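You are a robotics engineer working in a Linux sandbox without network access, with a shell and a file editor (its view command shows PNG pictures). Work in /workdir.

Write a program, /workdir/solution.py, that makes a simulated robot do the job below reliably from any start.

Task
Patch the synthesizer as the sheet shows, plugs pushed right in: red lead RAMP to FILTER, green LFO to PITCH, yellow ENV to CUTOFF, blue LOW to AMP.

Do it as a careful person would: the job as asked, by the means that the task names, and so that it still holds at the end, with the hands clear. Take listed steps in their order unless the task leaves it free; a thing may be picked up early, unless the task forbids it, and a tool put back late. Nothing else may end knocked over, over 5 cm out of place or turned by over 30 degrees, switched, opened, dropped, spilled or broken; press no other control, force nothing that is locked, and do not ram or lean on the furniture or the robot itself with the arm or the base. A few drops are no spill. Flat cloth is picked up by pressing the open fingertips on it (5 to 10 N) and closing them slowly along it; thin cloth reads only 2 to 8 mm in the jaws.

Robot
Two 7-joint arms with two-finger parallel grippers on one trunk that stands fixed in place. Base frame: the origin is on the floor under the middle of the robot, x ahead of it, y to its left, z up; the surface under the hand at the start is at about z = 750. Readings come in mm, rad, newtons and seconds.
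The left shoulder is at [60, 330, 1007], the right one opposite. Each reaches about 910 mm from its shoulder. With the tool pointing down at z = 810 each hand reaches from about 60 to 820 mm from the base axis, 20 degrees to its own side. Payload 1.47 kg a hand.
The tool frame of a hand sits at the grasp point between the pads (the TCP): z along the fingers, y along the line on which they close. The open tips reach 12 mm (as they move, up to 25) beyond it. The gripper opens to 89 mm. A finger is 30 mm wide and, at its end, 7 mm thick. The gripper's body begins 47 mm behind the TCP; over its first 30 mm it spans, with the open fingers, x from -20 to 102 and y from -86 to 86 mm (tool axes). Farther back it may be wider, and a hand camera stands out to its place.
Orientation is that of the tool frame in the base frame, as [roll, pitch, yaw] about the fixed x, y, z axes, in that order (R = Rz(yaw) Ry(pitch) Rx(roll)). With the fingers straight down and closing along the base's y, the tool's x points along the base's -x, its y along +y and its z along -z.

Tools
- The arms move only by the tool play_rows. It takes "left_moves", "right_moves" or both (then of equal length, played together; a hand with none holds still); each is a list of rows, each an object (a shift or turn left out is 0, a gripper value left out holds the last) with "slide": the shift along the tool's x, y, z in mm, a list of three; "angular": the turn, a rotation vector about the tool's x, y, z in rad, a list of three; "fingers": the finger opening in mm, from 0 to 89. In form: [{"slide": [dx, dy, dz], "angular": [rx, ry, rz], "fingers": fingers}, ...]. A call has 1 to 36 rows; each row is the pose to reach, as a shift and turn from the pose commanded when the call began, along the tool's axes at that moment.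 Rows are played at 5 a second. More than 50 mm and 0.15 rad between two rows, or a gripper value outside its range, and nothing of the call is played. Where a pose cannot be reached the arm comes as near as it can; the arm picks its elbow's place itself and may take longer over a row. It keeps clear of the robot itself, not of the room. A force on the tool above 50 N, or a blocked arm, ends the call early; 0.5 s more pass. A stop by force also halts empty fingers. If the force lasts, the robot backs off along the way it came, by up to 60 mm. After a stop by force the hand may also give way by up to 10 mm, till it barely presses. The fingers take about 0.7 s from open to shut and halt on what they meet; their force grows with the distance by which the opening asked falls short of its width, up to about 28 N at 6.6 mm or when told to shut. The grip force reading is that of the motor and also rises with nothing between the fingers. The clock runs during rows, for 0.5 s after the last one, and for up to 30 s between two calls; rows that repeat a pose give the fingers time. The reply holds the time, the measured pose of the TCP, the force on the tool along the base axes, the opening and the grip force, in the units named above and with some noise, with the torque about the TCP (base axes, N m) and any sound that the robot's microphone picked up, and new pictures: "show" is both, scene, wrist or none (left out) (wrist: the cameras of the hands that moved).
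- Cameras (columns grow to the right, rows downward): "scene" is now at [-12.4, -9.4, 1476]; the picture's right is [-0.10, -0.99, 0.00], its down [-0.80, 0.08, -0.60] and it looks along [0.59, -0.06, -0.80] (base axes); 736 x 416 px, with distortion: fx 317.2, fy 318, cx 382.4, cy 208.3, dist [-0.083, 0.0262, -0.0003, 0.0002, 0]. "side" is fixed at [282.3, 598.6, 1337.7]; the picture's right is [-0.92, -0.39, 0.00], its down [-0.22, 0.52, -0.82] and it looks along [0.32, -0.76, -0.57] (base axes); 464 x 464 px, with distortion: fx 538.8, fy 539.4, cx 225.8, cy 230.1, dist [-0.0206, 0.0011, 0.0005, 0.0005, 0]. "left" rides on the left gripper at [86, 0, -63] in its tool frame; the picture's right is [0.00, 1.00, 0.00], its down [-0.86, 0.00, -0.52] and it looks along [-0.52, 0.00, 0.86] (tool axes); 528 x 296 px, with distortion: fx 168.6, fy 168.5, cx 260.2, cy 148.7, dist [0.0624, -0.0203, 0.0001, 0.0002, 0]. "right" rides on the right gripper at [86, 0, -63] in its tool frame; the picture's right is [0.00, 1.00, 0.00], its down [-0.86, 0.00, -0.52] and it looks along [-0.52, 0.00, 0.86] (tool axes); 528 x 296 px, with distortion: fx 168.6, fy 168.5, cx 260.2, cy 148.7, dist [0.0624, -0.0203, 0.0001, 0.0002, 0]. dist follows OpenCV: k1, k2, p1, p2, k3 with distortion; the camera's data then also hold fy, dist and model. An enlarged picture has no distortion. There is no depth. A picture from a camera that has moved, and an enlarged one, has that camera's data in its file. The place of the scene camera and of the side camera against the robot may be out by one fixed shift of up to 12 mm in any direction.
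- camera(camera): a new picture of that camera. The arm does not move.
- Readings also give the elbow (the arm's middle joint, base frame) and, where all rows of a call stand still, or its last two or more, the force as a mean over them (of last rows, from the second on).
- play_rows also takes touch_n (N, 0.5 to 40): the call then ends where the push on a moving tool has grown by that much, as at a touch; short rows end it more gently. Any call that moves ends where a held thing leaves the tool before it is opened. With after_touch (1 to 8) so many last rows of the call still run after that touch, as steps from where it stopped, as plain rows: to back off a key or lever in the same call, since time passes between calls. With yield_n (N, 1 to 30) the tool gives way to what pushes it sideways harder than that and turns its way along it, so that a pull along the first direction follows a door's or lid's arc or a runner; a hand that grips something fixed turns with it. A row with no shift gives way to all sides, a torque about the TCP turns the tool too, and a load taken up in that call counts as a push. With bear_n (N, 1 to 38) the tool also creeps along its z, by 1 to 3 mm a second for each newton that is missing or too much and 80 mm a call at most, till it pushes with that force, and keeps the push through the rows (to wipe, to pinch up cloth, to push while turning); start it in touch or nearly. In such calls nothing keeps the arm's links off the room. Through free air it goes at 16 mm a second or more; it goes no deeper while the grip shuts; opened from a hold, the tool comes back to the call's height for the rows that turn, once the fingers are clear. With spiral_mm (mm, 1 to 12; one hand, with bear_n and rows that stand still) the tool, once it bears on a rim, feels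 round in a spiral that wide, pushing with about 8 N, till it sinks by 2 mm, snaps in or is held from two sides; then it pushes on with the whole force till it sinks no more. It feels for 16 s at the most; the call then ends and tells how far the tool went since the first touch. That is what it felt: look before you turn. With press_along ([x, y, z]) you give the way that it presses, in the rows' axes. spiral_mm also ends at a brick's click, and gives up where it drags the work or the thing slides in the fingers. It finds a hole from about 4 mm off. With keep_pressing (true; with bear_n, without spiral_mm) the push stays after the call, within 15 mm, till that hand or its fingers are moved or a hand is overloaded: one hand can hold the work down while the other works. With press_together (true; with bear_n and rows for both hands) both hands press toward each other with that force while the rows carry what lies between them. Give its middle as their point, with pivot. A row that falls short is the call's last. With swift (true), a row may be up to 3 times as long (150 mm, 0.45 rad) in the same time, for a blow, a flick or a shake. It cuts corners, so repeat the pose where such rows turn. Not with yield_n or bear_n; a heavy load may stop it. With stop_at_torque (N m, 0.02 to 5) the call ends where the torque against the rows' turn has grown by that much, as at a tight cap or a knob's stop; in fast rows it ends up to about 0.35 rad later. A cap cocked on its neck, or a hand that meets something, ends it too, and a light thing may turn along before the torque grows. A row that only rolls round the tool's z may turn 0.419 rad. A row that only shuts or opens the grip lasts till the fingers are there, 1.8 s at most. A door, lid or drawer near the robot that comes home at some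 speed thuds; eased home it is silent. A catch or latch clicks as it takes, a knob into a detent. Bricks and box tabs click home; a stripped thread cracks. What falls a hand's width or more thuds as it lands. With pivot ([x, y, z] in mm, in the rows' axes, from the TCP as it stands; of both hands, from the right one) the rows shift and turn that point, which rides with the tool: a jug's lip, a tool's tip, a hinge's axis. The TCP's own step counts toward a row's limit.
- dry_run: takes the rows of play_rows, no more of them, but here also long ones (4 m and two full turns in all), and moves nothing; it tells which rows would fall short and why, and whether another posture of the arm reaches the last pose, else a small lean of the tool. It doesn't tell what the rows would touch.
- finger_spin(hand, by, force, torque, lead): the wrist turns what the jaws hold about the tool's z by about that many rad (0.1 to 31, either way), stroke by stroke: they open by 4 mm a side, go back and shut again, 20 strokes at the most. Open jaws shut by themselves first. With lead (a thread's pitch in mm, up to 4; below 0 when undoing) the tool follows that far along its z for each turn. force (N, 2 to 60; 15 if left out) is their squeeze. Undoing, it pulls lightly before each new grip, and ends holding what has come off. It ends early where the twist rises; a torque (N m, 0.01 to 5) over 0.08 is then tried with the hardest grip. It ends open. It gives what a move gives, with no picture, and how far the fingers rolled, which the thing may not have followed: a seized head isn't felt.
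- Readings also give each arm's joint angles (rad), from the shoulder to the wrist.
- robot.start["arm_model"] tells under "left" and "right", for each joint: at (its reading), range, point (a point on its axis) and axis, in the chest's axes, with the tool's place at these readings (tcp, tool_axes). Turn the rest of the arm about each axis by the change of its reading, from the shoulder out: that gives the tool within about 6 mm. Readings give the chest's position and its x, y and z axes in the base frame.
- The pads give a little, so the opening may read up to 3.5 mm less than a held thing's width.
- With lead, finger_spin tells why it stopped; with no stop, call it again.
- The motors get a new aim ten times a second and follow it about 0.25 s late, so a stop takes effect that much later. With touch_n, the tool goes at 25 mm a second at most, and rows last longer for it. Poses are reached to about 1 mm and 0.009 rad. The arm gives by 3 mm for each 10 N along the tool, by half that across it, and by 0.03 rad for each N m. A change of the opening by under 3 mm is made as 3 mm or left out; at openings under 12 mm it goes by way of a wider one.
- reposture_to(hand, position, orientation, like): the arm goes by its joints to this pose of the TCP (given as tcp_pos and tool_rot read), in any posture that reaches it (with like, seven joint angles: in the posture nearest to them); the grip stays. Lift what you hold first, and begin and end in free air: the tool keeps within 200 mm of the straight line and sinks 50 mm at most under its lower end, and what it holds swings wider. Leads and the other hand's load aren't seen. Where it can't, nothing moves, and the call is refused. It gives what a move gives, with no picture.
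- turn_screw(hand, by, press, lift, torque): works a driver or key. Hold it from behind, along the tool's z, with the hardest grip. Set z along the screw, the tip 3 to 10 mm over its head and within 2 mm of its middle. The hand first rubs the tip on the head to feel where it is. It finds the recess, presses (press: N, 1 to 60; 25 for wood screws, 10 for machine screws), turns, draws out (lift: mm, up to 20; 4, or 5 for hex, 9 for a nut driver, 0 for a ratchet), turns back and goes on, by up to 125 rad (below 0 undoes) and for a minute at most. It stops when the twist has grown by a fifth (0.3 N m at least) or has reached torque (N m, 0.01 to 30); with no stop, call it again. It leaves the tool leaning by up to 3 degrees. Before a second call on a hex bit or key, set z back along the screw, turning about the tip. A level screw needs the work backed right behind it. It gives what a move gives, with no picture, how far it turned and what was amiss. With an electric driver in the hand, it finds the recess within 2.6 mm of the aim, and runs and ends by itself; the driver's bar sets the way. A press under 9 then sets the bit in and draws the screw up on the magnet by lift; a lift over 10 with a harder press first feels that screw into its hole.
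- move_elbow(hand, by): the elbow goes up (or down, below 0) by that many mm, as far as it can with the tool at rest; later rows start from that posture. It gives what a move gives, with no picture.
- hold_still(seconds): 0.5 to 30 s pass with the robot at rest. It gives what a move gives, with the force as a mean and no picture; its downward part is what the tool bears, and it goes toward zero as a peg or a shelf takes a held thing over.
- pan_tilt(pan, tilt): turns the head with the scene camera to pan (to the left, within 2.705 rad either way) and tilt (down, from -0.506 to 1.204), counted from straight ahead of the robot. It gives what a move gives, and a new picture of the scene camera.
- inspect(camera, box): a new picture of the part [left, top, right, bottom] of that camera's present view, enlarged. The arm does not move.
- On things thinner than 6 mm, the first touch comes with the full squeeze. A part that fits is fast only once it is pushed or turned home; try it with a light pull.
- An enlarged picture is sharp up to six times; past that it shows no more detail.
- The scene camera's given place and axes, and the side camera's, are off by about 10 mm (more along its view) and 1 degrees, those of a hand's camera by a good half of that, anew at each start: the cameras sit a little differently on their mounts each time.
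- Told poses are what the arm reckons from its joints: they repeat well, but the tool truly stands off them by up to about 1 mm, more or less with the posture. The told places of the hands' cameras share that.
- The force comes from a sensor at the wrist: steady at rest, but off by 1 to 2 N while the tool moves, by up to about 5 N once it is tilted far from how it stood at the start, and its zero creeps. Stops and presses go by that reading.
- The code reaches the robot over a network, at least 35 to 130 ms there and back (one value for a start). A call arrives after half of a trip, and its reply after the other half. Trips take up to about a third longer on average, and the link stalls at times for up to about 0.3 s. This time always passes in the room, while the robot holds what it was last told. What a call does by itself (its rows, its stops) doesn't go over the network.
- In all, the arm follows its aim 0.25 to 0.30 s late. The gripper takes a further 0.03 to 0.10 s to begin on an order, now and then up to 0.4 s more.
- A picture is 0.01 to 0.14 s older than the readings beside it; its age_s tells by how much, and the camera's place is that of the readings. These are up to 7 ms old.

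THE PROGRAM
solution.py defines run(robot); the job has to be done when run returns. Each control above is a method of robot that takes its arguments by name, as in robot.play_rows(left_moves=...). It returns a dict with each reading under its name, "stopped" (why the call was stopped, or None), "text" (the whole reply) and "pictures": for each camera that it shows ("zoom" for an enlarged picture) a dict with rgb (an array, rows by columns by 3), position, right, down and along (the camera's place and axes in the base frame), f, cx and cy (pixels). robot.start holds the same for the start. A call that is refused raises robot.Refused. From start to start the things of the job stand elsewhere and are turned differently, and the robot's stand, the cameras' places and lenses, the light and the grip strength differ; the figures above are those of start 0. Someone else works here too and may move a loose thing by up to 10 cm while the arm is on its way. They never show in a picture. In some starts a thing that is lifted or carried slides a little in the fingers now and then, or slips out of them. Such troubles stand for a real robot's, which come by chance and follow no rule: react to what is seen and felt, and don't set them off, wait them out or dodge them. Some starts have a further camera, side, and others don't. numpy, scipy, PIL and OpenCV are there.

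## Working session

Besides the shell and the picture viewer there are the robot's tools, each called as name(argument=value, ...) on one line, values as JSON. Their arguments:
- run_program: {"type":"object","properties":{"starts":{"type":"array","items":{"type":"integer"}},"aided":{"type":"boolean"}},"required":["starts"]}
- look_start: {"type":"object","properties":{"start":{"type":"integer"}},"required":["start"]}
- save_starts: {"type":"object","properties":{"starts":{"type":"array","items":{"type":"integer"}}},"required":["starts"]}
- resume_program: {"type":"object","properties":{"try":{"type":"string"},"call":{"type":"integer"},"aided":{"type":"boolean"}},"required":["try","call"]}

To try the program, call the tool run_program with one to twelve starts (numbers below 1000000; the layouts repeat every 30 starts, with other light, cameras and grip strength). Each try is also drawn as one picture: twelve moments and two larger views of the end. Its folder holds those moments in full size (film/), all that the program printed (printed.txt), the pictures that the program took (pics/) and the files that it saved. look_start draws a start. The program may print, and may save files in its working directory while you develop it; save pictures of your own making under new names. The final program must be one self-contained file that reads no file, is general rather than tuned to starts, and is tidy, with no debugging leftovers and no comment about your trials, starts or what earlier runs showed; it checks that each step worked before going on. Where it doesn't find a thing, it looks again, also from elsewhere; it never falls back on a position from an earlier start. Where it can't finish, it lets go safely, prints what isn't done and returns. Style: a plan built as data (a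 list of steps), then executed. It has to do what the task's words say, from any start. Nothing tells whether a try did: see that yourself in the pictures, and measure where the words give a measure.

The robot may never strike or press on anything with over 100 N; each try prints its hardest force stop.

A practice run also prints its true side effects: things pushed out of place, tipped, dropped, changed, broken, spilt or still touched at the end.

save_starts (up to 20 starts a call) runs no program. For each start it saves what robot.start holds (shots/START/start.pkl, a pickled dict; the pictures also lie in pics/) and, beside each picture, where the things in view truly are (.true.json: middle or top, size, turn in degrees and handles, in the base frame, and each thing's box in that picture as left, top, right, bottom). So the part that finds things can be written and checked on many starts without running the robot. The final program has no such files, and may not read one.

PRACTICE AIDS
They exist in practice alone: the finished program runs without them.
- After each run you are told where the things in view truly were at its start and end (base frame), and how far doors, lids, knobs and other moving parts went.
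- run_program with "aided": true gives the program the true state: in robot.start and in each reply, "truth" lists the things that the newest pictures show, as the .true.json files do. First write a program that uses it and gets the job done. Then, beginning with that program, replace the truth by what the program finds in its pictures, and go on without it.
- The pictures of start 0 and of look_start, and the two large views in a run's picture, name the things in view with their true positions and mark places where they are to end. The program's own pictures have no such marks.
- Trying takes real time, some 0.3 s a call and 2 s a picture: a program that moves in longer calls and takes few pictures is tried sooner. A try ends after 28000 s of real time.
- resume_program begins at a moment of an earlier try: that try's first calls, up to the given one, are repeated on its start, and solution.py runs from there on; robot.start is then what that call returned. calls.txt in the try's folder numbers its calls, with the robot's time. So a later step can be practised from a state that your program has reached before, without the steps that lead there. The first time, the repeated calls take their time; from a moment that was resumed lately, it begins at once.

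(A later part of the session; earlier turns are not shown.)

```bash
cd /workdir; ls; ls dev tmp runs; cat dev/k0.py; cat dev/b0.py; cat dev/e1.py
```

```text
dev
pics
runs
shots
solution.py
start0
tmp
dev:
b0.py
e1.py
e2.py
k0.py

runs:
003_start0
004_start0
005_start0
006_start17
006_start24
006_start7
006_start9
007_start3
007_start9
008_start28
008_start3
008_start39
008_start47
008_start67
008_start69
008_start9

tmp:
g.py
kin.py
m.png
mont.py
ov.py
ov0.png
ov1.png
ov2.png
ov2.py
ov3.png
ov3.py
ov4.png
t.py
import numpy as np, pickle, cv2
from scipy.spatial.transform import Rotation as Rot
np.set_printoptions(precision=2,suppress=True,linewidth=200)

def tool_axes(az, tilt):
    az, tilt = np.broadcast_arrays(np.asarray(az, float), np.asarray(tilt, float))
    ca, sa, ct, st = np.cos(az), np.sin(az), np.cos(tilt), np.sin(tilt)
    x = np.stack([ca * ct, sa * ct, st], -1)
    z = np.stack([ca * st, sa * st, -ct], -1)
    return np.stack([x, np.cross(z, x), z], -1)

class Arm:
    def __init__(self, start, hand):
        model = start["arm_model"][hand]
        axes, origin = np.array(start["chest axes"]).T, np.array(start["chest position"])
        self.at, self.range = np.array(model["at"]), np.array(model["range"])
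        self.point = np.array(model["point"]) @ axes.T + origin
        axis = np.array(model["axis"]) @ axes.T
        self.axis = axis / np.linalg.norm(axis, axis=1)[:, None]
        self.cross = np.array([np.cross(np.eye(3), a) for a in self.axis])
        self.tcp = axes @ model["tcp"] + origin
        self.tool = Rot.from_matrix(axes @ np.array(model["tool_axes"]).T).as_matrix()

    def forward(self, q):
        q = np.atleast_2d(q) - self.at
        turn, shift = np.tile(np.eye(3), (len(q), 1, 1)), np.zeros((len(q), 3))
        points, axes = np.empty((len(q), 7, 3)), np.empty((len(q), 7, 3))
        for i, k in enumerate(self.cross):
            points[:, i], axes[:, i] = turn @ self.point[i] + shift, turn @ self.axis[i]
            a = q[:, i, None, None]
            turn = turn @ (np.eye(3) + np.sin(a) * k + (1 - np.cos(a)) * (k @ k))
            shift = points[:, i] - turn @ self.point[i]
        return turn @ self.tcp + shift, turn @ self.tool, points, axes

    def solve(self, pos, rot, seed, rounds=30):
        q = np.array(np.atleast_2d(seed), float)
        low, high = self.range[:, 0] + 0.08, self.range[:, 1] - 0.08
        for k in range(rounds + 1):
            p, r, points, axes = self.forward(q)
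            err = np.hstack([(pos - p) / 300, Rot.from_matrix(rot @ r.transpose(0, 2, 1)).as_rotvec()])
            ok = np.abs(err).max(1) < 2e-3
            if k == rounds or (k > 3 and ok.all()):
                return q, ok
            jac = np.concatenate([np.cross(axes, p[:, None] - points) / 300, axes], 2)
            push = 0.3 * (np.maximum(low + 0.35 - q, 0) - np.maximum(q - high + 0.35, 0)) * (k < rounds - 5)
            rest = err - np.einsum("nij,ni->nj", jac, push)
            gram = jac.transpose(0, 2, 1) @ jac + 1e-4 * np.eye(6)
            step = push + (jac @ np.linalg.solve(gram, rest[..., None]))[..., 0]
            step /= np.maximum(1, np.abs(step).max(1, keepdims=True) / 0.4)
            q = np.clip(q + step, low, high)
LEAN=np.radians(15)
class Bot:
    def __init__(s,robot):
        s.r=robot; s.now=robot.start; s.arm={h:Arm(robot.start,h) for h in ('left','right')}
    def pose(s,h): return np.array(s.now[h+'_tcp_pos'],float), Rot.from_euler('xyz',s.now[h+'_tool_rot']).as_matrix()
    def q(s,h): return np.array(s.now[h+'_joint angles'])
    def tell(s,h,w=''):
        n=s.now; print(w,n['time'],n[h+'_tcp_pos'],'F',n[h+'_wrist_force'],'T',n[h+'_wrist_torque'],'op',n[h+'_opening'],n[h+'_grasp_force'],n['stopped'],{k:v for k,v in n.items() if not any(x in k for x in ('left_','right_','chest','head','truth','pictures','text','time','stopped','joints allow'))})
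    def joints(s,h,q):
        p,R,_,_=s.arm[h].forward(q)
        s.now=s.r.reposture_to(hand=h,position=list(p[0]),orientation=list(Rot.from_matrix(R[0]).as_euler('xyz')),like=list(q))
        print('   joints',s.now['time'],np.abs(s.q(h)-q).max().round(3),s.now['stopped'])
    def move(s,h,p=None,R=None,f=None,step=30,hold=2,**kw):
        p0,R0=s.pose(h); p=p0 if p is None else p; R=R0 if R is None else R
        d=R0.T@(np.array(p)-p0); w=Rot.from_matrix(R0.T@R).as_rotvec()
        n=int(max(np.linalg.norm(d)/step,np.linalg.norm(w)/0.12))+1
        rows=[dict(slide=list(d*(i+1)/n),angular=list(w*(i+1)/n)) for i in range(n)]
        if f is not None:
            for r in rows: r['fingers']=f
        rows+= [rows[-1]]*hold
        s.now=s.r.play_rows(**{h+'_moves':rows},**kw)
def grip_point(e):
    u=-16*np.cos(e)-24.5*np.sin(e)-6; w=16*np.sin(e)+24.5*np.cos(e)-6
    return np.array([u*np.cos(e)+w*np.sin(e),0,-u*np.sin(e)+w*np.cos(e)])
def plan(bot,h,sh,psi,jack,az,e=LEAN):
    A=bot.arm[h]; g=grip_point(e); rng=np.random.default_rng(0)
    R=tool_axes(az,np.pi/2-e); top=jack+[0,0,70]
    seeds=rng.uniform([-.3,0,-1,1,-3,.4,-3],[1.5,1,1,2.8,3,1.8,3],(120,7))
    q,ok=A.solve(top-R@g,R,seeds); q=q[ok&(q[:,5]>.3)]
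    best=None
    d0=(psi-az+np.pi)%(2*np.pi)-np.pi
    for d in (d0,d0-2*np.pi*np.sign(d0)):
        qs=[q];good=np.ones(len(q),bool)
        for t in np.linspace(0,1,25)[1:]:
            R=tool_axes(az+d*t,np.pi/2*(1-t)-e); p=top+(sh+[0,0,90]-top)*t+[0,0,60*np.sin(np.pi*t)]
            qq,ok=A.solve(p-R@g,R,qs[-1],12); good&=ok&(np.abs(qq-qs[-1]).max(1)<.6); qs.append(qq)
        qs=np.array(qs)[::-1]
        cost=np.abs(np.diff(qs,axis=0)).sum((0,2))+2*np.abs(qs[:,:,2]).max(0)+1e3*~good
        i=cost.argmin()
        if best is None or cost[i]<best[0]: best=cost[i],qs[:,i]
    print('plan',best[0],best[1][0],best[1][-1])
    return best[1] if best[0]<1e3 else None
LEAN=np.radians(15)
class Bot:
    def __init__(s,robot):
        s.r=robot; s.now=robot.start; s.arm={h:Arm(robot.start,h) for h in ('left','right')}
    def pose(s,h): return np.array(s.now[h+'_tcp_pos'],float), Rot.from_euler('xyz',s.now[h+'_tool_rot']).as_matrix()
    def q(s,h): return np.array(s.now[h+'_joint angles'])
    def tell(s,h,w=''):
        n=s.now; print(w,n['time'],n[h+'_tcp_pos'],'F',n[h+'_wrist_force'],'T',n[h+'_wrist_torque'],'op',n[h+'_opening'],n[h+'_grasp_force'],n['stopped'],{k:v for k,v in n.items() if not any(x in k for x in ('left_','right_','chest','head','truth','pictures','text','time','stopped','joints allow'))})
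    def joints(s,h,q):
        p,R,_,_=s.arm[h].forward(q)
        s.now=s.r.reposture_to(hand=h,position=list(p[0]),orientation=list(Rot.from_matrix(R[0]).as_euler('xyz')),like=list(q))
        print('   joints',s.now['time'],np.abs(s.q(h)-q).max().round(3),s.now['stopped'])
    def move(s,h,p=None,R=None,f=None,step=30,hold=2,**kw):
        p0,R0=s.pose(h); p=p0 if p is None else p; R=R0 if R is None else R
        d=R0.T@(np.array(p)-p0); w=Rot.from_matrix(R0.T@R).as_rotvec()
        n=int(max(np.linalg.norm(d)/step,np.linalg.norm(w)/0.12))+1
        rows=[dict(slide=list(d*(i+1)/n),angular=list(w*(i+1)/n)) for i in range(n)]
        if f is not None:
            for r in rows: r['fingers']=f
        rows+= [rows[-1]]*hold
        s.now=s.r.play_rows(**{h+'_moves':rows},**kw)
def grip_point(e):
    u=-16*np.cos(e)-24.5*np.sin(e)-6; w=16*np.sin(e)+24.5*np.cos(e)-6
    return np.array([u*np.cos(e)+w*np.sin(e),0,-u*np.sin(e)+w*np.cos(e)])
def plan(bot,h,sh,psi,jack,az,e=LEAN):
    A=bot.arm[h]; g=grip_point(e); rng=np.random.default_rng(0)
    R=tool_axes(az,np.pi/2-e); top=jack+[0,0,70]
    seeds=rng.uniform([-.3,0,-1,1,-3,.4,-3],[1.5,1,1,2.8,3,1.8,3],(120,7))
    q,ok=A.solve(top-R@g,R,seeds); q=q[ok&(q[:,5]>.3)]
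    best=None
    d0=(psi-az+np.pi)%(2*np.pi)-np.pi
    for d in (d0,d0-2*np.pi*np.sign(d0)):
        qs=[q];good=np.ones(len(q),bool)
        for t in np.linspace(0,1,25)[1:]:
            R=tool_axes(az+d*t,np.pi/2*(1-t)-e); p=top+(sh+[0,0,90]-top)*t+[0,0,60*np.sin(np.pi*t)]
            qq,ok=A.solve(p-R@g,R,qs[-1],12); good&=ok&(np.abs(qq-qs[-1]).max(1)<.6); qs.append(qq)
        qs=np.array(qs)[::-1]
        cost=np.abs(np.diff(qs,axis=0)).sum((0,2))+2*np.abs(qs[:,:,2]).max(0)+1e3*~good
        i=cost.argmin()
        if best is None or cost[i]<best[0]: best=cost[i],qs[:,i]
    print('plan',best[0],best[1][0],best[1][-1])
    return best[1] if best[0]<1e3 else None
def run(robot):
    bot=Bot(robot)
    def truth():
        r=robot.camera(camera='scene'); return r['truth']
    home={h:bot.arm[h].solve(np.array([330,s*330,1050.]),tool_axes(0,0),[0,0,0,2,0,1.3,0])[0][0] for h,s in (('left',1),('right',-1))}
    for h in home: bot.joints(h,home[h])
    T=truth(); sy=[t for t in T if t['name']=='patch synthesizer'][0]
    yaw=np.radians(sy['yaw']+90); Rz=Rot.from_euler('z',yaw).as_matrix()
    def jack(row,col): return np.array([*sy['centre'][:2],806])+Rz@[1-46*row,88-44*col,0]
    for c,h,j,az in STEPS:
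        J=jack(*j); T=truth()
        ps=[t for t in T if t['name']==c+' plug']; print(ps)
        t=[t for t in ps if t['tilt']>30][0]
        psi=np.radians(t['yaw']-90); u=np.array([np.cos(psi),np.sin(psi),0]); sh=np.array(t['centre'])-6.5*u
        qs=plan(bot,h,sh,psi,J,np.radians(az)+yaw)
        if qs is None: return
        g=grip_point(LEAN); R=tool_axes(psi,-LEAN)
        bot.joints(h,bot.arm[h].solve(sh+[0,0,200]-R@g,R,qs[0])[0][0])
        bot.move(h,sh+[0,0,50]-R@g,R,28); robot.camera(camera=h)
        bot.move(h,sh+[0,0,-4]-R@g,R,step=10,touch_n=4); bot.tell(h,'down'); print('   short by',bot.pose(h)[0]-(sh-R@g))
        bot.move(h,bot.pose(h)[0]+[0,0,1.5]); bot.tell(h,'up')
        bot.move(h,f=0,hold=4); bot.tell(h,'shut')
        bot.move(h,sh+[0,0,90]-R@g,R,step=10,touch_n=8); bot.tell(h,'lift')
        for q in qs[4::4]: bot.joints(h,q); bot.tell(h)
        R=tool_axes(np.radians(az)+yaw,np.pi/2-LEAN)
        bot.move(h,J+[0,0,38]-R@g,R); bot.tell(h,'above')
        robot.camera(camera=h); r=robot.inspect(camera='scene',box=[280,130,500,280]); print([t for t in r['truth'] if t['name']==c+' plug'],J)
        bot.move(h,J+[0,0,-3]-R@g,R,step=2,touch_n=4); bot.tell(h,'touch'); print('   height',(bot.pose(h)[0]+R@g-J))
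        bot.now=robot.play_rows(**{h+'_moves':[{}]*5},bear_n=25,spiral_mm=5,press_along=list(R.T@[0,0,-1.])); bot.tell(h,'spiral'); print('   height',(bot.pose(h)[0]+R@g-J))
        robot.camera(camera=h)
        bot.move(h,f=26,hold=4); bot.tell(h,'open')
        p=bot.pose(h)[0]
        bot.move(h,p-R[:,2]*40+[0,0,5]); bot.move(h,p-R[:,2]*80+[0,0,120]); bot.tell(h,'away')
        bot.joints(h,home[h])
        robot.inspect(camera='scene',box=[260,130,500,280])
    print(truth())
STEPS=[('red','left',(0,0),-60),('red','left',(1,1),-45)]
```

```bash
cd /workdir; cat dev/e2.py; cat tmp/mont.py; cat tmp/ov3.py; ls shots/0 shots/0/pics; cat shots/0/pics/000_scene.true.json | head -150
```

```text
import os
def run(robot):
    N=int(os.getcwd().split('start')[-1]); mode='ABC'[N//30]
    bot=Bot(robot)
    T=robot.start['truth']
    sy=[t for t in T if t['name']=='patch synthesizer'][0]
    yaw=np.radians(sy['yaw']+90); Rz=Rot.from_euler('z',yaw).as_matrix(); C=np.array([*sy['centre'][:2],750.])
    def state(w):
        T=robot.inspect(camera='scene',box=[230,130,530,300])['truth']
        print(w,[(t['name'],t['centre'],t.get('yaw'),t.get('tilt')) for t in T if t['name'] in ('patch synthesizer',c+' plug')])
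    c,h,o,s=('green','left','right',1) if N%30 in (17,28,5) else ('yellow','right','left',-1)
    t=sorted([t for t in T if t['name']==c+' plug'],key=lambda t:s*t['centre'][1])[0 if mode=='A' else 1]
    psi=np.radians(t['yaw']-90); u=np.array([np.cos(psi),np.sin(psi),0]); sh=np.array(t['centre'])-6.5*u
    g=grip_point(0); R=tool_axes(psi,0)
    bot.move(o,np.array([400,-s*330,1050.]))
    bot.joints(h,bot.arm[h].solve(sh+[0,0,150]-R@g,R,[0.5,0,0,2,0,1.3,0])[0][0])
    bot.move(h,sh-R@g,R,28); bot.move(h,f=0,hold=2); bot.tell(h,'shut')
    p=sh-R@g
    if mode=='A':
        loc=Rz.T@(sh-C); k=max(0,max((-84-loc[0])/(Rz.T@u)[0],(abs(loc[1])-129)/max(1e-3,-s*(Rz.T@u)[1]))-50)
        for i in range(1,13):
            bot.move(h,p+u*k*min(1,i/3)+[0,0,30*i],R,step=10); bot.tell(h,'lift')
            if bot.now['stopped']: break
            if i in (8,10): state('s')
        state('end')
        return
    Ro=tool_axes(yaw+np.pi,0)
    if mode=='B':
        P=C+Rz@[-82-16,-s*124,42]
        bot.joints(o,bot.arm[o].solve(P-Rz[:,0]*10+[0,0,100],Ro,bot.q(o))[0][0])
        bot.move(o,P-Rz[:,0]*10,Ro,30); robot.camera(camera=o)
        bot.move(o,P+Rz[:,0]*6,Ro,step=1.5,touch_n=2); bot.tell(o,'touch'); print(Rz.T@(bot.pose(o)[0]-C))
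        bot.move(o,f=0,hold=3); bot.tell(o,'shut'); robot.camera(camera=o)
        P=bot.pose(o)[0]
        for z in (4,8,12): bot.move(o,P+[0,0,z],step=2); bot.tell(o,'up')
        state('up')
    else:
        P=C+Rz@[-82-16,-s*60,65]
        bot.joints(o,bot.arm[o].solve(P-Rz[:,0]*10+[0,0,100],Ro,bot.q(o))[0][0])
        bot.move(o,P-Rz[:,0]*10,Ro,40); robot.camera(camera=o)
        bot.move(o,P+Rz[:,0]*6,Ro,step=1.5,touch_n=2); bot.tell(o,'touch'); print(Rz.T@(bot.pose(o)[0]-C))
        P=bot.pose(o)[0]
        for z in (0,4,8,12): bot.move(o,P+[0,0,z]+Rz[:,0]*(4+z*.8),step=1.5); bot.tell(o,'up')
        state('up')
    for k in range(1,6):
        bot.move(h,p+[0,0,15]+(-u*.8+Rz[:,1]*s*.6)*40*k,R,step=10); bot.tell(h,'pull'); bot.tell(o,'     hold')
    state('pulled')
    bot.move(o,P,step=2); bot.move(o,f=30); state('end')
import sys,cv2,numpy as np
# usage: mont.py out cols scale files...
out,cols,sc=sys.argv[1],int(sys.argv[2]),float(sys.argv[3])
ims=[]
for f in sys.argv[4:]:
    im=cv2.imread(f); im=cv2.resize(im,None,fx=sc,fy=sc,interpolation=cv2.INTER_CUBIC if sc>1 else cv2.INTER_AREA)
    cv2.putText(im,f.split('/')[-1][:-4],(3,14),0,0.5,(0,255,255),1); ims.append(im)
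rows=[]
for i in range(0,len(ims),cols):
    r=ims[i:i+cols];H=max(m.shape[0] for m in r)
    rows.append(np.hstack([np.pad(m,((0,H-m.shape[0]),(0,0),(0,0))) for m in r]))
W=max(r.shape[1] for r in rows)
cv2.imwrite(out,np.vstack([np.pad(r,((0,0),(0,W-r.shape[1]),(0,0))) for r in rows]))
import numpy as np
def proj(p,P):
    R=np.array([p['right'],p['down'],p['along']]);q=(P-p['position'])@R.T
    x,y=q[...,0]/q[...,2],q[...,1]/q[...,2];r2=x*x+y*y;k=p.get('dist',[0,0]);f=1+k[0]*r2+k[1]*r2*r2
    return np.stack([x*f*p['f']+p['cx'],y*f*p.get('fy',p['f'])+p['cy']],-1),q[...,2]
shots/0:
pics
start.pkl

shots/0/pics:
000_left.json
000_left.png
000_left.true.json
000_right.json
000_right.png
000_right.true.json
000_scene.json
000_scene.png
000_scene.true.json
000_side.json
000_side.png
000_side.true.json
{"time_s": 0.0, "things": [{"name": "red patch lead", "centre": [630.0, 198.0, 753.0], "corners": [[534.0, 214.0, 757.0], [537.0, 172.0, 757.0], [710.0, 184.0, 752.0], [708.0, 216.0, 752.0]], "top_z": 757.0, "box": [280, 169, 299, 214]}, {"name": "red plug", "centre": [500.0, 211.0, 757.0], "size": [14.0, 14.0, 73.0], "yaw": 94.0, "tilt": 90, "foot_top_z": [750.0, 764.0], "box": [277, 214, 282, 237]}, {"name": "red plug", "centre": [502.0, 170.0, 757.0], "size": [14.0, 14.0, 73.0], "yaw": 94.0, "tilt": 90, "foot_top_z": [750.0, 764.0], "box": [293, 212, 298, 234]}, {"name": "green patch lead", "centre": [491.0, 71.0, 753.0], "corners": [[413.0, 49.0, 757.0], [413.0, 8.0, 757.0], [568.0, 93.0, 752.0], [555.0, 118.0, 752.0]], "top_z": 757.0, "box": [313, 202, 356, 246]}, {"name": "green plug", "centre": [379.0, 50.0, 757.0], "size": [14.0, 14.0, 73.0], "yaw": 89.0, "tilt": 90, "foot_top_z": [750.0, 764.0], "box": [337, 246, 342, 272]}, {"name": "green plug", "centre": [378.0, 8.0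, 757.0], "size": [14.0, 14.0, 73.0], "yaw": 89.0, "tilt": 90, "foot_top_z": [750.0, 764.0], "box": [353, 245, 358, 271]}, {"name": "yellow patch lead", "centre": [658.0, -267.0, 753.0], "corners": [[565.0, -249.0, 757.0], [565.0, -291.0, 757.0], [723.0, -291.0, 752.0], [727.0, -241.0, 752.0]], "top_z": 757.0, "box": [422, 155, 453, 193]}, {"name": "yellow plug", "centre": [530.0, -249.0, 757.0], "size": [14.0, 14.0, 73.0], "yaw": 90.0, "tilt": 90, "foot_top_z": [750.0, 764.0], "box": [438, 193, 446, 214]}, {"name": "yellow plug", "centre": [530.0, -291.0, 757.0], "size": [14.0, 14.0, 73.0], "yaw": 90.0, "tilt": 90, "foot_top_z": [750.0, 764.0], "box": [452, 191, 460, 212]}, {"name": "blue patch lead", "centre": [694.0, -401.0, 753.0], "corners": [[596.0, -403.0, 757.0], [766.0, -435.0, 752.0], [773.0, -399.0, 752.0], [604.0, -362.0, 757.0]], "top_z": 757.0, "box": [466, 144, 486, 181]}, {"name": "blue plug", "centre": [571.0, -355.0, 757.0], "size": [14.0, 14.0, 73.0], "yaw": 78.0, "tilt": 90, "foot_top_z": [750.0, 764.0], "box": [470, 180, 476, 199]}, {"name": "blue plug", "centre": [562.0, -396.0, 757.0], "size": [14.0, 14.0, 73.0], "yaw": 79.0, "tilt": 90, "foot_top_z": [750.0, 764.0], "box": [483, 181, 490, 200]}, {"name": "synthesizer level knob", "centre": [581.0, -176.0, 814.0], "handles": [[581.0, -176.0, 816.0]], "moves": "turns", "axis": [0.0, 0.0, -1.0], "pivot": [581.0, -176.0, 806.0], "now": 135.0, "shut_open": [0.0, 270.0], "box": [412, 173, 419, 182]}, {"name": "synthesizer decay knob", "centre": [581.0, -120.0, 814.0], "handles": [[581.0, -120.0, 816.0]], "moves": "turns", "axis": [0.0, 0.0, -1.0], "pivot": [581.0, -120.0, 806.0], "now": 135.0, "shut_open": [0.0, 270.0], "box": [392, 175, 399, 184]}, {"name": "synthesizer tune knob", "centre": [580.0, -8.0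, 814.0], "handles": [[580.0, -8.0, 816.0]], "moves": "turns", "axis": [0.0, 0.0, -1.0], "pivot": [580.0, -8.0, 806.0], "now": 135.0, "shut_open": [0.0, 270.0], "box": [352, 179, 360, 188]}, {"name": "patch synthesizer", "centre": [525.0, -92.0, 779.0], "size": [258.0, 169.0, 58.0], "yaw": -90.0, "tilt": 0, "foot_top_z": [750.0, 808.0], "box": [340, 172, 441, 238]}]}
```

View /workdir/start0/pics/000_scene.png

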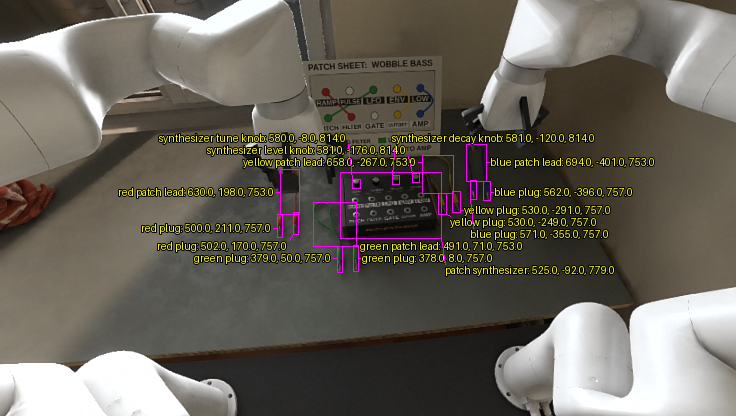

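```bash
cd /workdir; ls runs/003_start0/pics runs/005_start0/pics; python3 tmp/mont.py tmp/m.png 3 1 runs/003_start0/pics/*.png; python3 -c "
import pickle
s=pickle.load(open('shots/0/start.pkl','rb'))
print(s.keys()); print(s['arm_model']['left'])
print({k:v for k,v in s['pictures']['left'].items() if k!='rgb'})
"
```

```text
runs/003_start0/pics:
000_left.json
000_left.png
000_right.json
000_right.png
000_scene.json
000_scene.png
000_side.json
000_side.png
002_zoom.json
002_zoom.png
005_right.json
005_right.png
006_zoom.json
006_zoom.png
009_left.json
009_left.png
011_zoom.json
011_zoom.png
012_side.json
012_side.png
013_scene.json
013_scene.png
017_right.json
017_right.png
018_side.json
018_side.png
019_scene.json
019_scene.png

runs/005_start0/pics:
000_left.json
000_left.png
000_right.json
000_right.png
000_scene.json
000_scene.png
000_side.json
000_side.png
004_scene.json
004_scene.png
005_scene.json
005_scene.png
008_left.json
008_left.png
023_left.json
023_left.png
024_zoom.json
024_zoom.png
029_left.json
029_left.png
035_zoom.json
035_zoom.png
036_scene.json
036_scene.png
dict_keys(['stopped', 'text', 'time', 'left_tcp_pos', 'left_tool_rot', 'left_wrist_force', 'left_wrist_torque', 'left_opening', 'left_grasp_force', 'left_joint angles', 'left_elbow', 'right_tcp_pos', 'right_tool_rot', 'right_wrist_force', 'right_wrist_torque', 'right_opening', 'right_grasp_force', 'right_joint angles', 'right_elbow', 'chest position', 'chest axes', 'head pan, tilt', 'pictures', 'arm_model'])
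{'at': [0.73531, -0.24888, -0.07295, 2.02964, -0.0185, 1.35926, -2.47191], 'range': [[-3.05433, 3.05433], [-2.02458, 2.05949], [-3.05433, 3.05433], [-0.05236, 3.15905], [-3.05433, 3.05433], [-1.65806, 3.10669], [-3.05433, 3.05433]], 'point': [[60.0, 330.0, 0.0], [60.0, 330.0, 0.0], [6.5, 378.4, 284.0], [46.7, 347.2, 296.9], [323.1, 130.7, 301.0], [323.1, 130.7, 301.0], [382.8, 83.5, 204.1]], 'axis': [[0.0, 0.0, -1.0], [0.6709, 0.7416, 0.0], [0.1826, -0.1652, -0.9692], [0.6167, 0.787, -0.018], [-0.7674, 0.6061, 0.2091], [0.6198, 0.7848, 0.0001], [-0.0007, 0.0005, 1.0]], 'slides': [False, False, False, False, False, False, False], 'tcp': [383.0, 83.5, 54.3], 'tool_axes': [[-1.0, -0.0012, -0.0007], [-0.0012, 1.0, -0.0005], [0.0007, -0.0005, -1.0]]}
{'position': array([ 296.4,   83.2, 1125.3]), 'right': array([-1.9e-03,  1.0e+00, -6.0e-04]), 'down': array([0.8561, 0.0019, 0.5168]), 'along': array([ 5.168e-01,  4.000e-04, -8.561e-01]), 'f': 168.6, 'cx': 260.2, 'cy': 148.7, 'fy': 168.5, 'dist': array([ 0.0624, -0.0203,  0.0001,  0.0002,  0.    ]), 'model': 'radial', 'age_s': 0.036}
```

View /workdir/tmp/m.png

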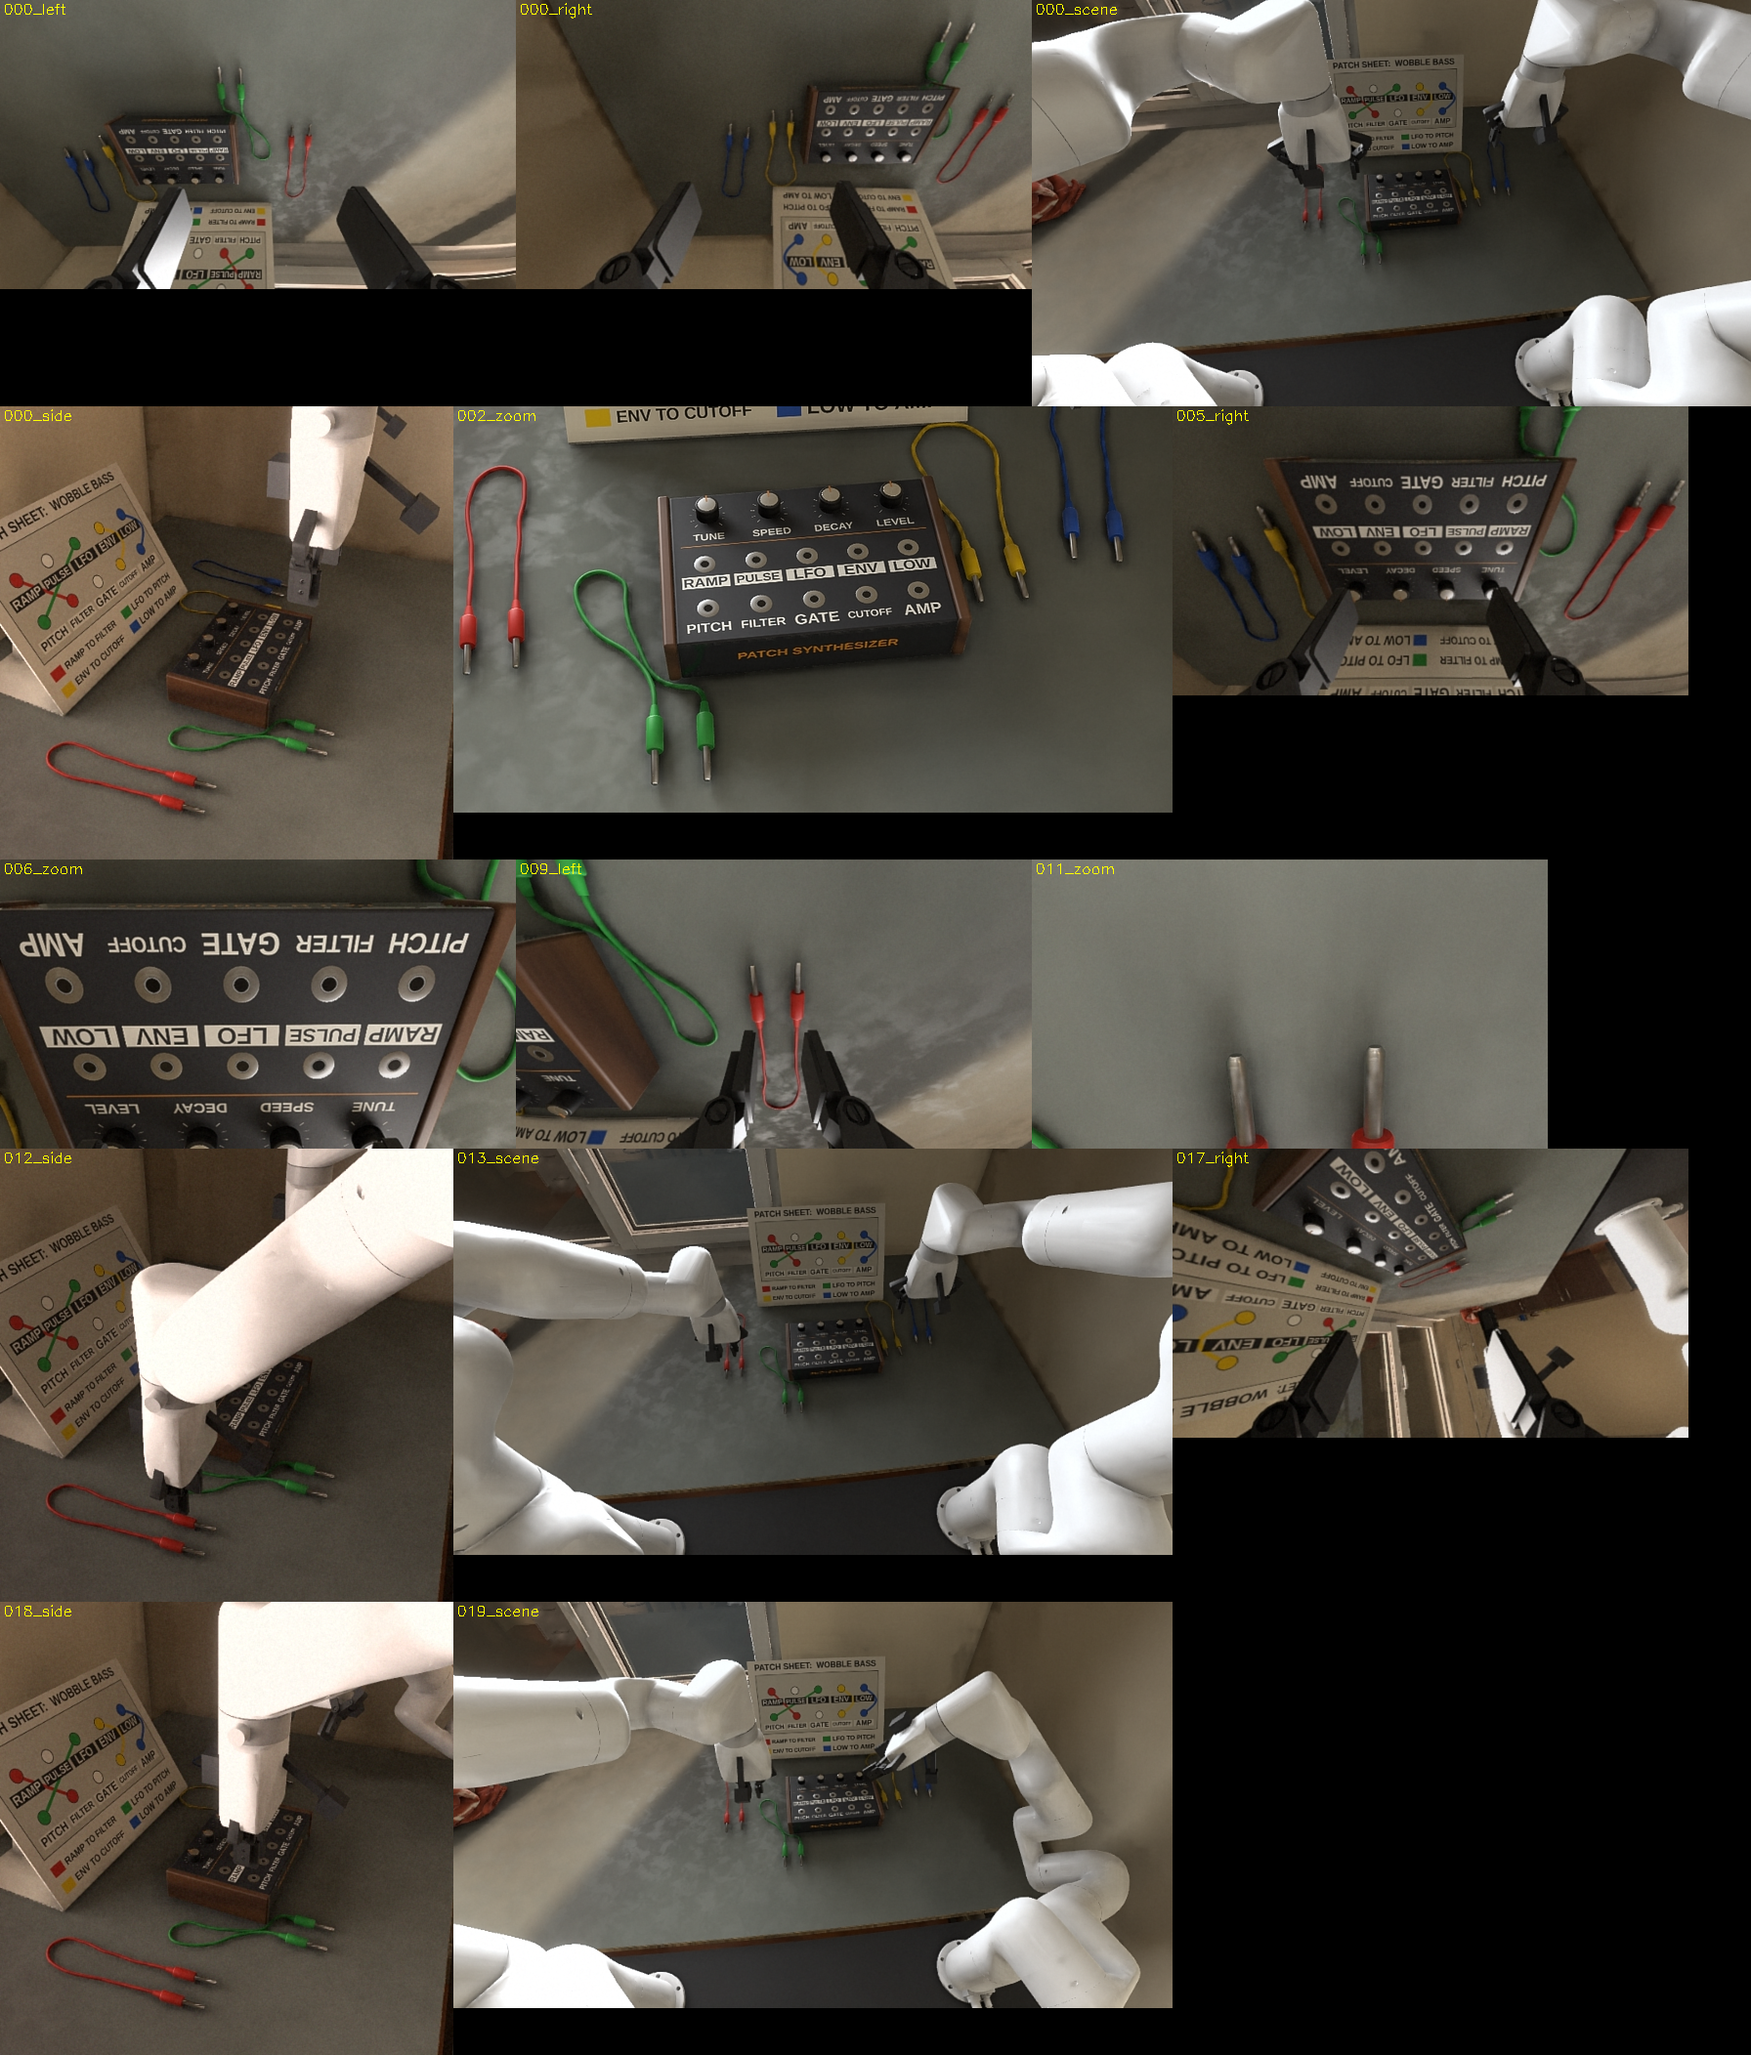

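```bash
cd /workdir; python3 tmp/mont.py tmp/m.png 2 1.2 runs/005_start0/pics/{005_scene,008_left,023_left,024_zoom,029_left,035_zoom}.png; cat runs/005_start0/printed.txt | cut -c1-260; cat runs/005_start0/calls.txt | cut -c1-120
```

```text
   joints 3.6 0.014 None
   joints 7.5 0.012 None
[{'name': 'red plug', 'centre': [500.0, 211.0, 757.0], 'size': [14.0, 14.0, 73.0], 'yaw': 94.0, 'tilt': 90, 'foot_top_z': [750.0, 764.0]}, {'name': 'red plug', 'centre': [502.0, 170.0, 757.0], 'size': [14.0, 14.0, 73.0], 'yaw': 94.0, 'tilt': 90, 'foot_top_z': 
plan 10.968470162340182 [0.06 0.33 0.18 1.89 0.02 1.18 0.29] [ 0.52  0.18 -0.11  2.42  2.32  0.91 -2.72]
   joints 9.9 0.008 None
down 15.1 [521.8, 212.6, 778.0] F [-0.2, -0.1, 0.4] T [0.02, -0.01, 0.02] op 27.7 0.0 stopped in row 7 (left hand): the force on the tool changed by as much as was asked; the commanded pose now lies on the row's line, as far along as the tool got {}
   short by [ 0.56  0.11 -0.81]
up 16.3 [521.8, 212.6, 779.1] F [0.1, -0.1, 0.0] T [0.01, 0.02, 0.01] op 27.7 0.1 None {}
shut 18.1 [521.8, 212.6, 779.1] F [0.2, 0.0, 0.0] T [0.01, 0.01, 0.01] op 13.9 27.8 None {}
lift 22.7 [521.5, 212.5, 869.1] F [0.0, 0.1, -0.4] T [-0.01, 0.0, 0.02] op 13.9 27.6 None {}
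   joints 23.8 0.014 None
 23.8 [520.0, 171.6, 910.7] F [0.4, -0.1, 0.0] T [0.01, 0.05, 0.0] op 13.9 27.8 None {}
   joints 24.9 0.01 None
 24.9 [516.8, 134.3, 941.2] F [0.1, 0.0, -0.3] T [0.01, 0.04, -0.02] op 13.9 28.1 None {}
   joints 26.1 0.01 None
 26.1 [513.0, 101.1, 956.5] F [0.1, 0.2, -0.4] T [0.0, 0.03, -0.04] op 13.9 27.8 None {}
   joints 28.4 0.04 None
 28.4 [511.0, 70.9, 953.1] F [0.3, 0.2, -0.1] T [0.02, 0.07, -0.06] op 13.9 27.8 None {}
   joints 30.4 0.026 None
 30.4 [511.6, 42.5, 933.8] F [0.0, 0.4, -0.2] T [0.01, 0.04, -0.08] op 13.9 28.0 None {}
   joints 31.9 0.021 None
 31.9 [515.3, 15.5, 904.4] F [0.0, 0.3, -0.3] T [0.01, 0.02, -0.07] op 13.9 28.1 None {}
above 33.3 [514.7, 14.1, 870.8] F [0.1, 0.2, -0.2] T [0.04, 0.03, -0.05] op 13.9 28.0 None {}
[{'name': 'red plug', 'centre': [525.0, -5.0, 849.0], 'size': [14.0, 14.0, 73.0], 'yaw': 28.0, 'tilt': 1, 'foot_top_z': [812.0, 886.0]}, {'name': 'red plug', 'centre': [490.0, 140.0, 759.0], 'size': [14.0, 14.0, 73.0], 'yaw': -159.0, 'tilt': 79, 'foot_top_z': 
touch 35.4 [514.6, 14.5, 863.0] F [0.1, 0.2, -0.2] T [0.02, 0.03, -0.07] op 13.9 27.4 stopped in row 7 (left hand): the force on the tool changed by as much as was asked; the commanded pose now lies on the row's line, as far along as the tool got {}
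   height [-0.5  -0.38 29.2 ]
spiral 40.3 [513.7, 17.5, 829.4] F [0.0, 0.4, 0.3] T [-0.01, -0.02, -0.07] op 13.9 27.7 stopped in row 5 (left hand): it sank and bears again, or is held from two sides; the commanded pose is now the measured one {'the left tool went since the first touch': [-
   height [-1.4   2.62 -4.4 ]
open 42.2 [513.7, 17.5, 829.4] F [0.1, 0.0, 0.0] T [0.03, 0.03, -0.07] op 25.7 0.1 None {}
away 45.6 [475.2, 84.7, 970.5] F [0.1, 0.3, -0.1] T [0.02, 0.02, -0.09] op 25.7 0.0 None {}
   joints 49.4 0.003 None
[{'name': 'red plug', 'centre': [524.0, -2.0, 813.0], 'size': [14.0, 14.0, 73.0], 'yaw': 31.0, 'tilt': 0, 'foot_top_z': [776.0, 849.0]}, {'name': 'red plug', 'centre': [494.0, 133.0, 761.0], 'size': [14.0, 14.0, 73.0], 'yaw': -171.0, 'tilt': 76, 'foot_top_z': 
plan 1017.6139036850584 [-2.94 -0.42  2.97  1.67  2.97 -1.   -1.3 ] [-0.86 -1.13  1.7   2.54  2.97  0.94 -1.92]
1 3.6 s reposture_to
2 7.5 s reposture_to
3 7.5 s camera
4 7.6 s camera
5 9.9 s reposture_to
6 11.9 s play_rows
7 12.0 s camera
8 15.1 s play_rows
9 16.3 s play_rows
10 18.1 s play_rows
11 22.7 s play_rows
12 23.8 s reposture_to
13 24.9 s reposture_to
14 26.1 s reposture_to
15 28.4 s reposture_to
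16 30.4 s reposture_to
17 31.9 s reposture_to
18 33.3 s play_rows
19 33.4 s camera
20 33.4 s inspect
21 35.4 s play_rows
22 40.3 s play_rows
23 40.4 s camera
24 42.2 s play_rows
25 43.6 s play_rows
26 45.6 s play_rows
27 49.4 s reposture_to
28 49.5 s inspect
29 49.6 s camera
```

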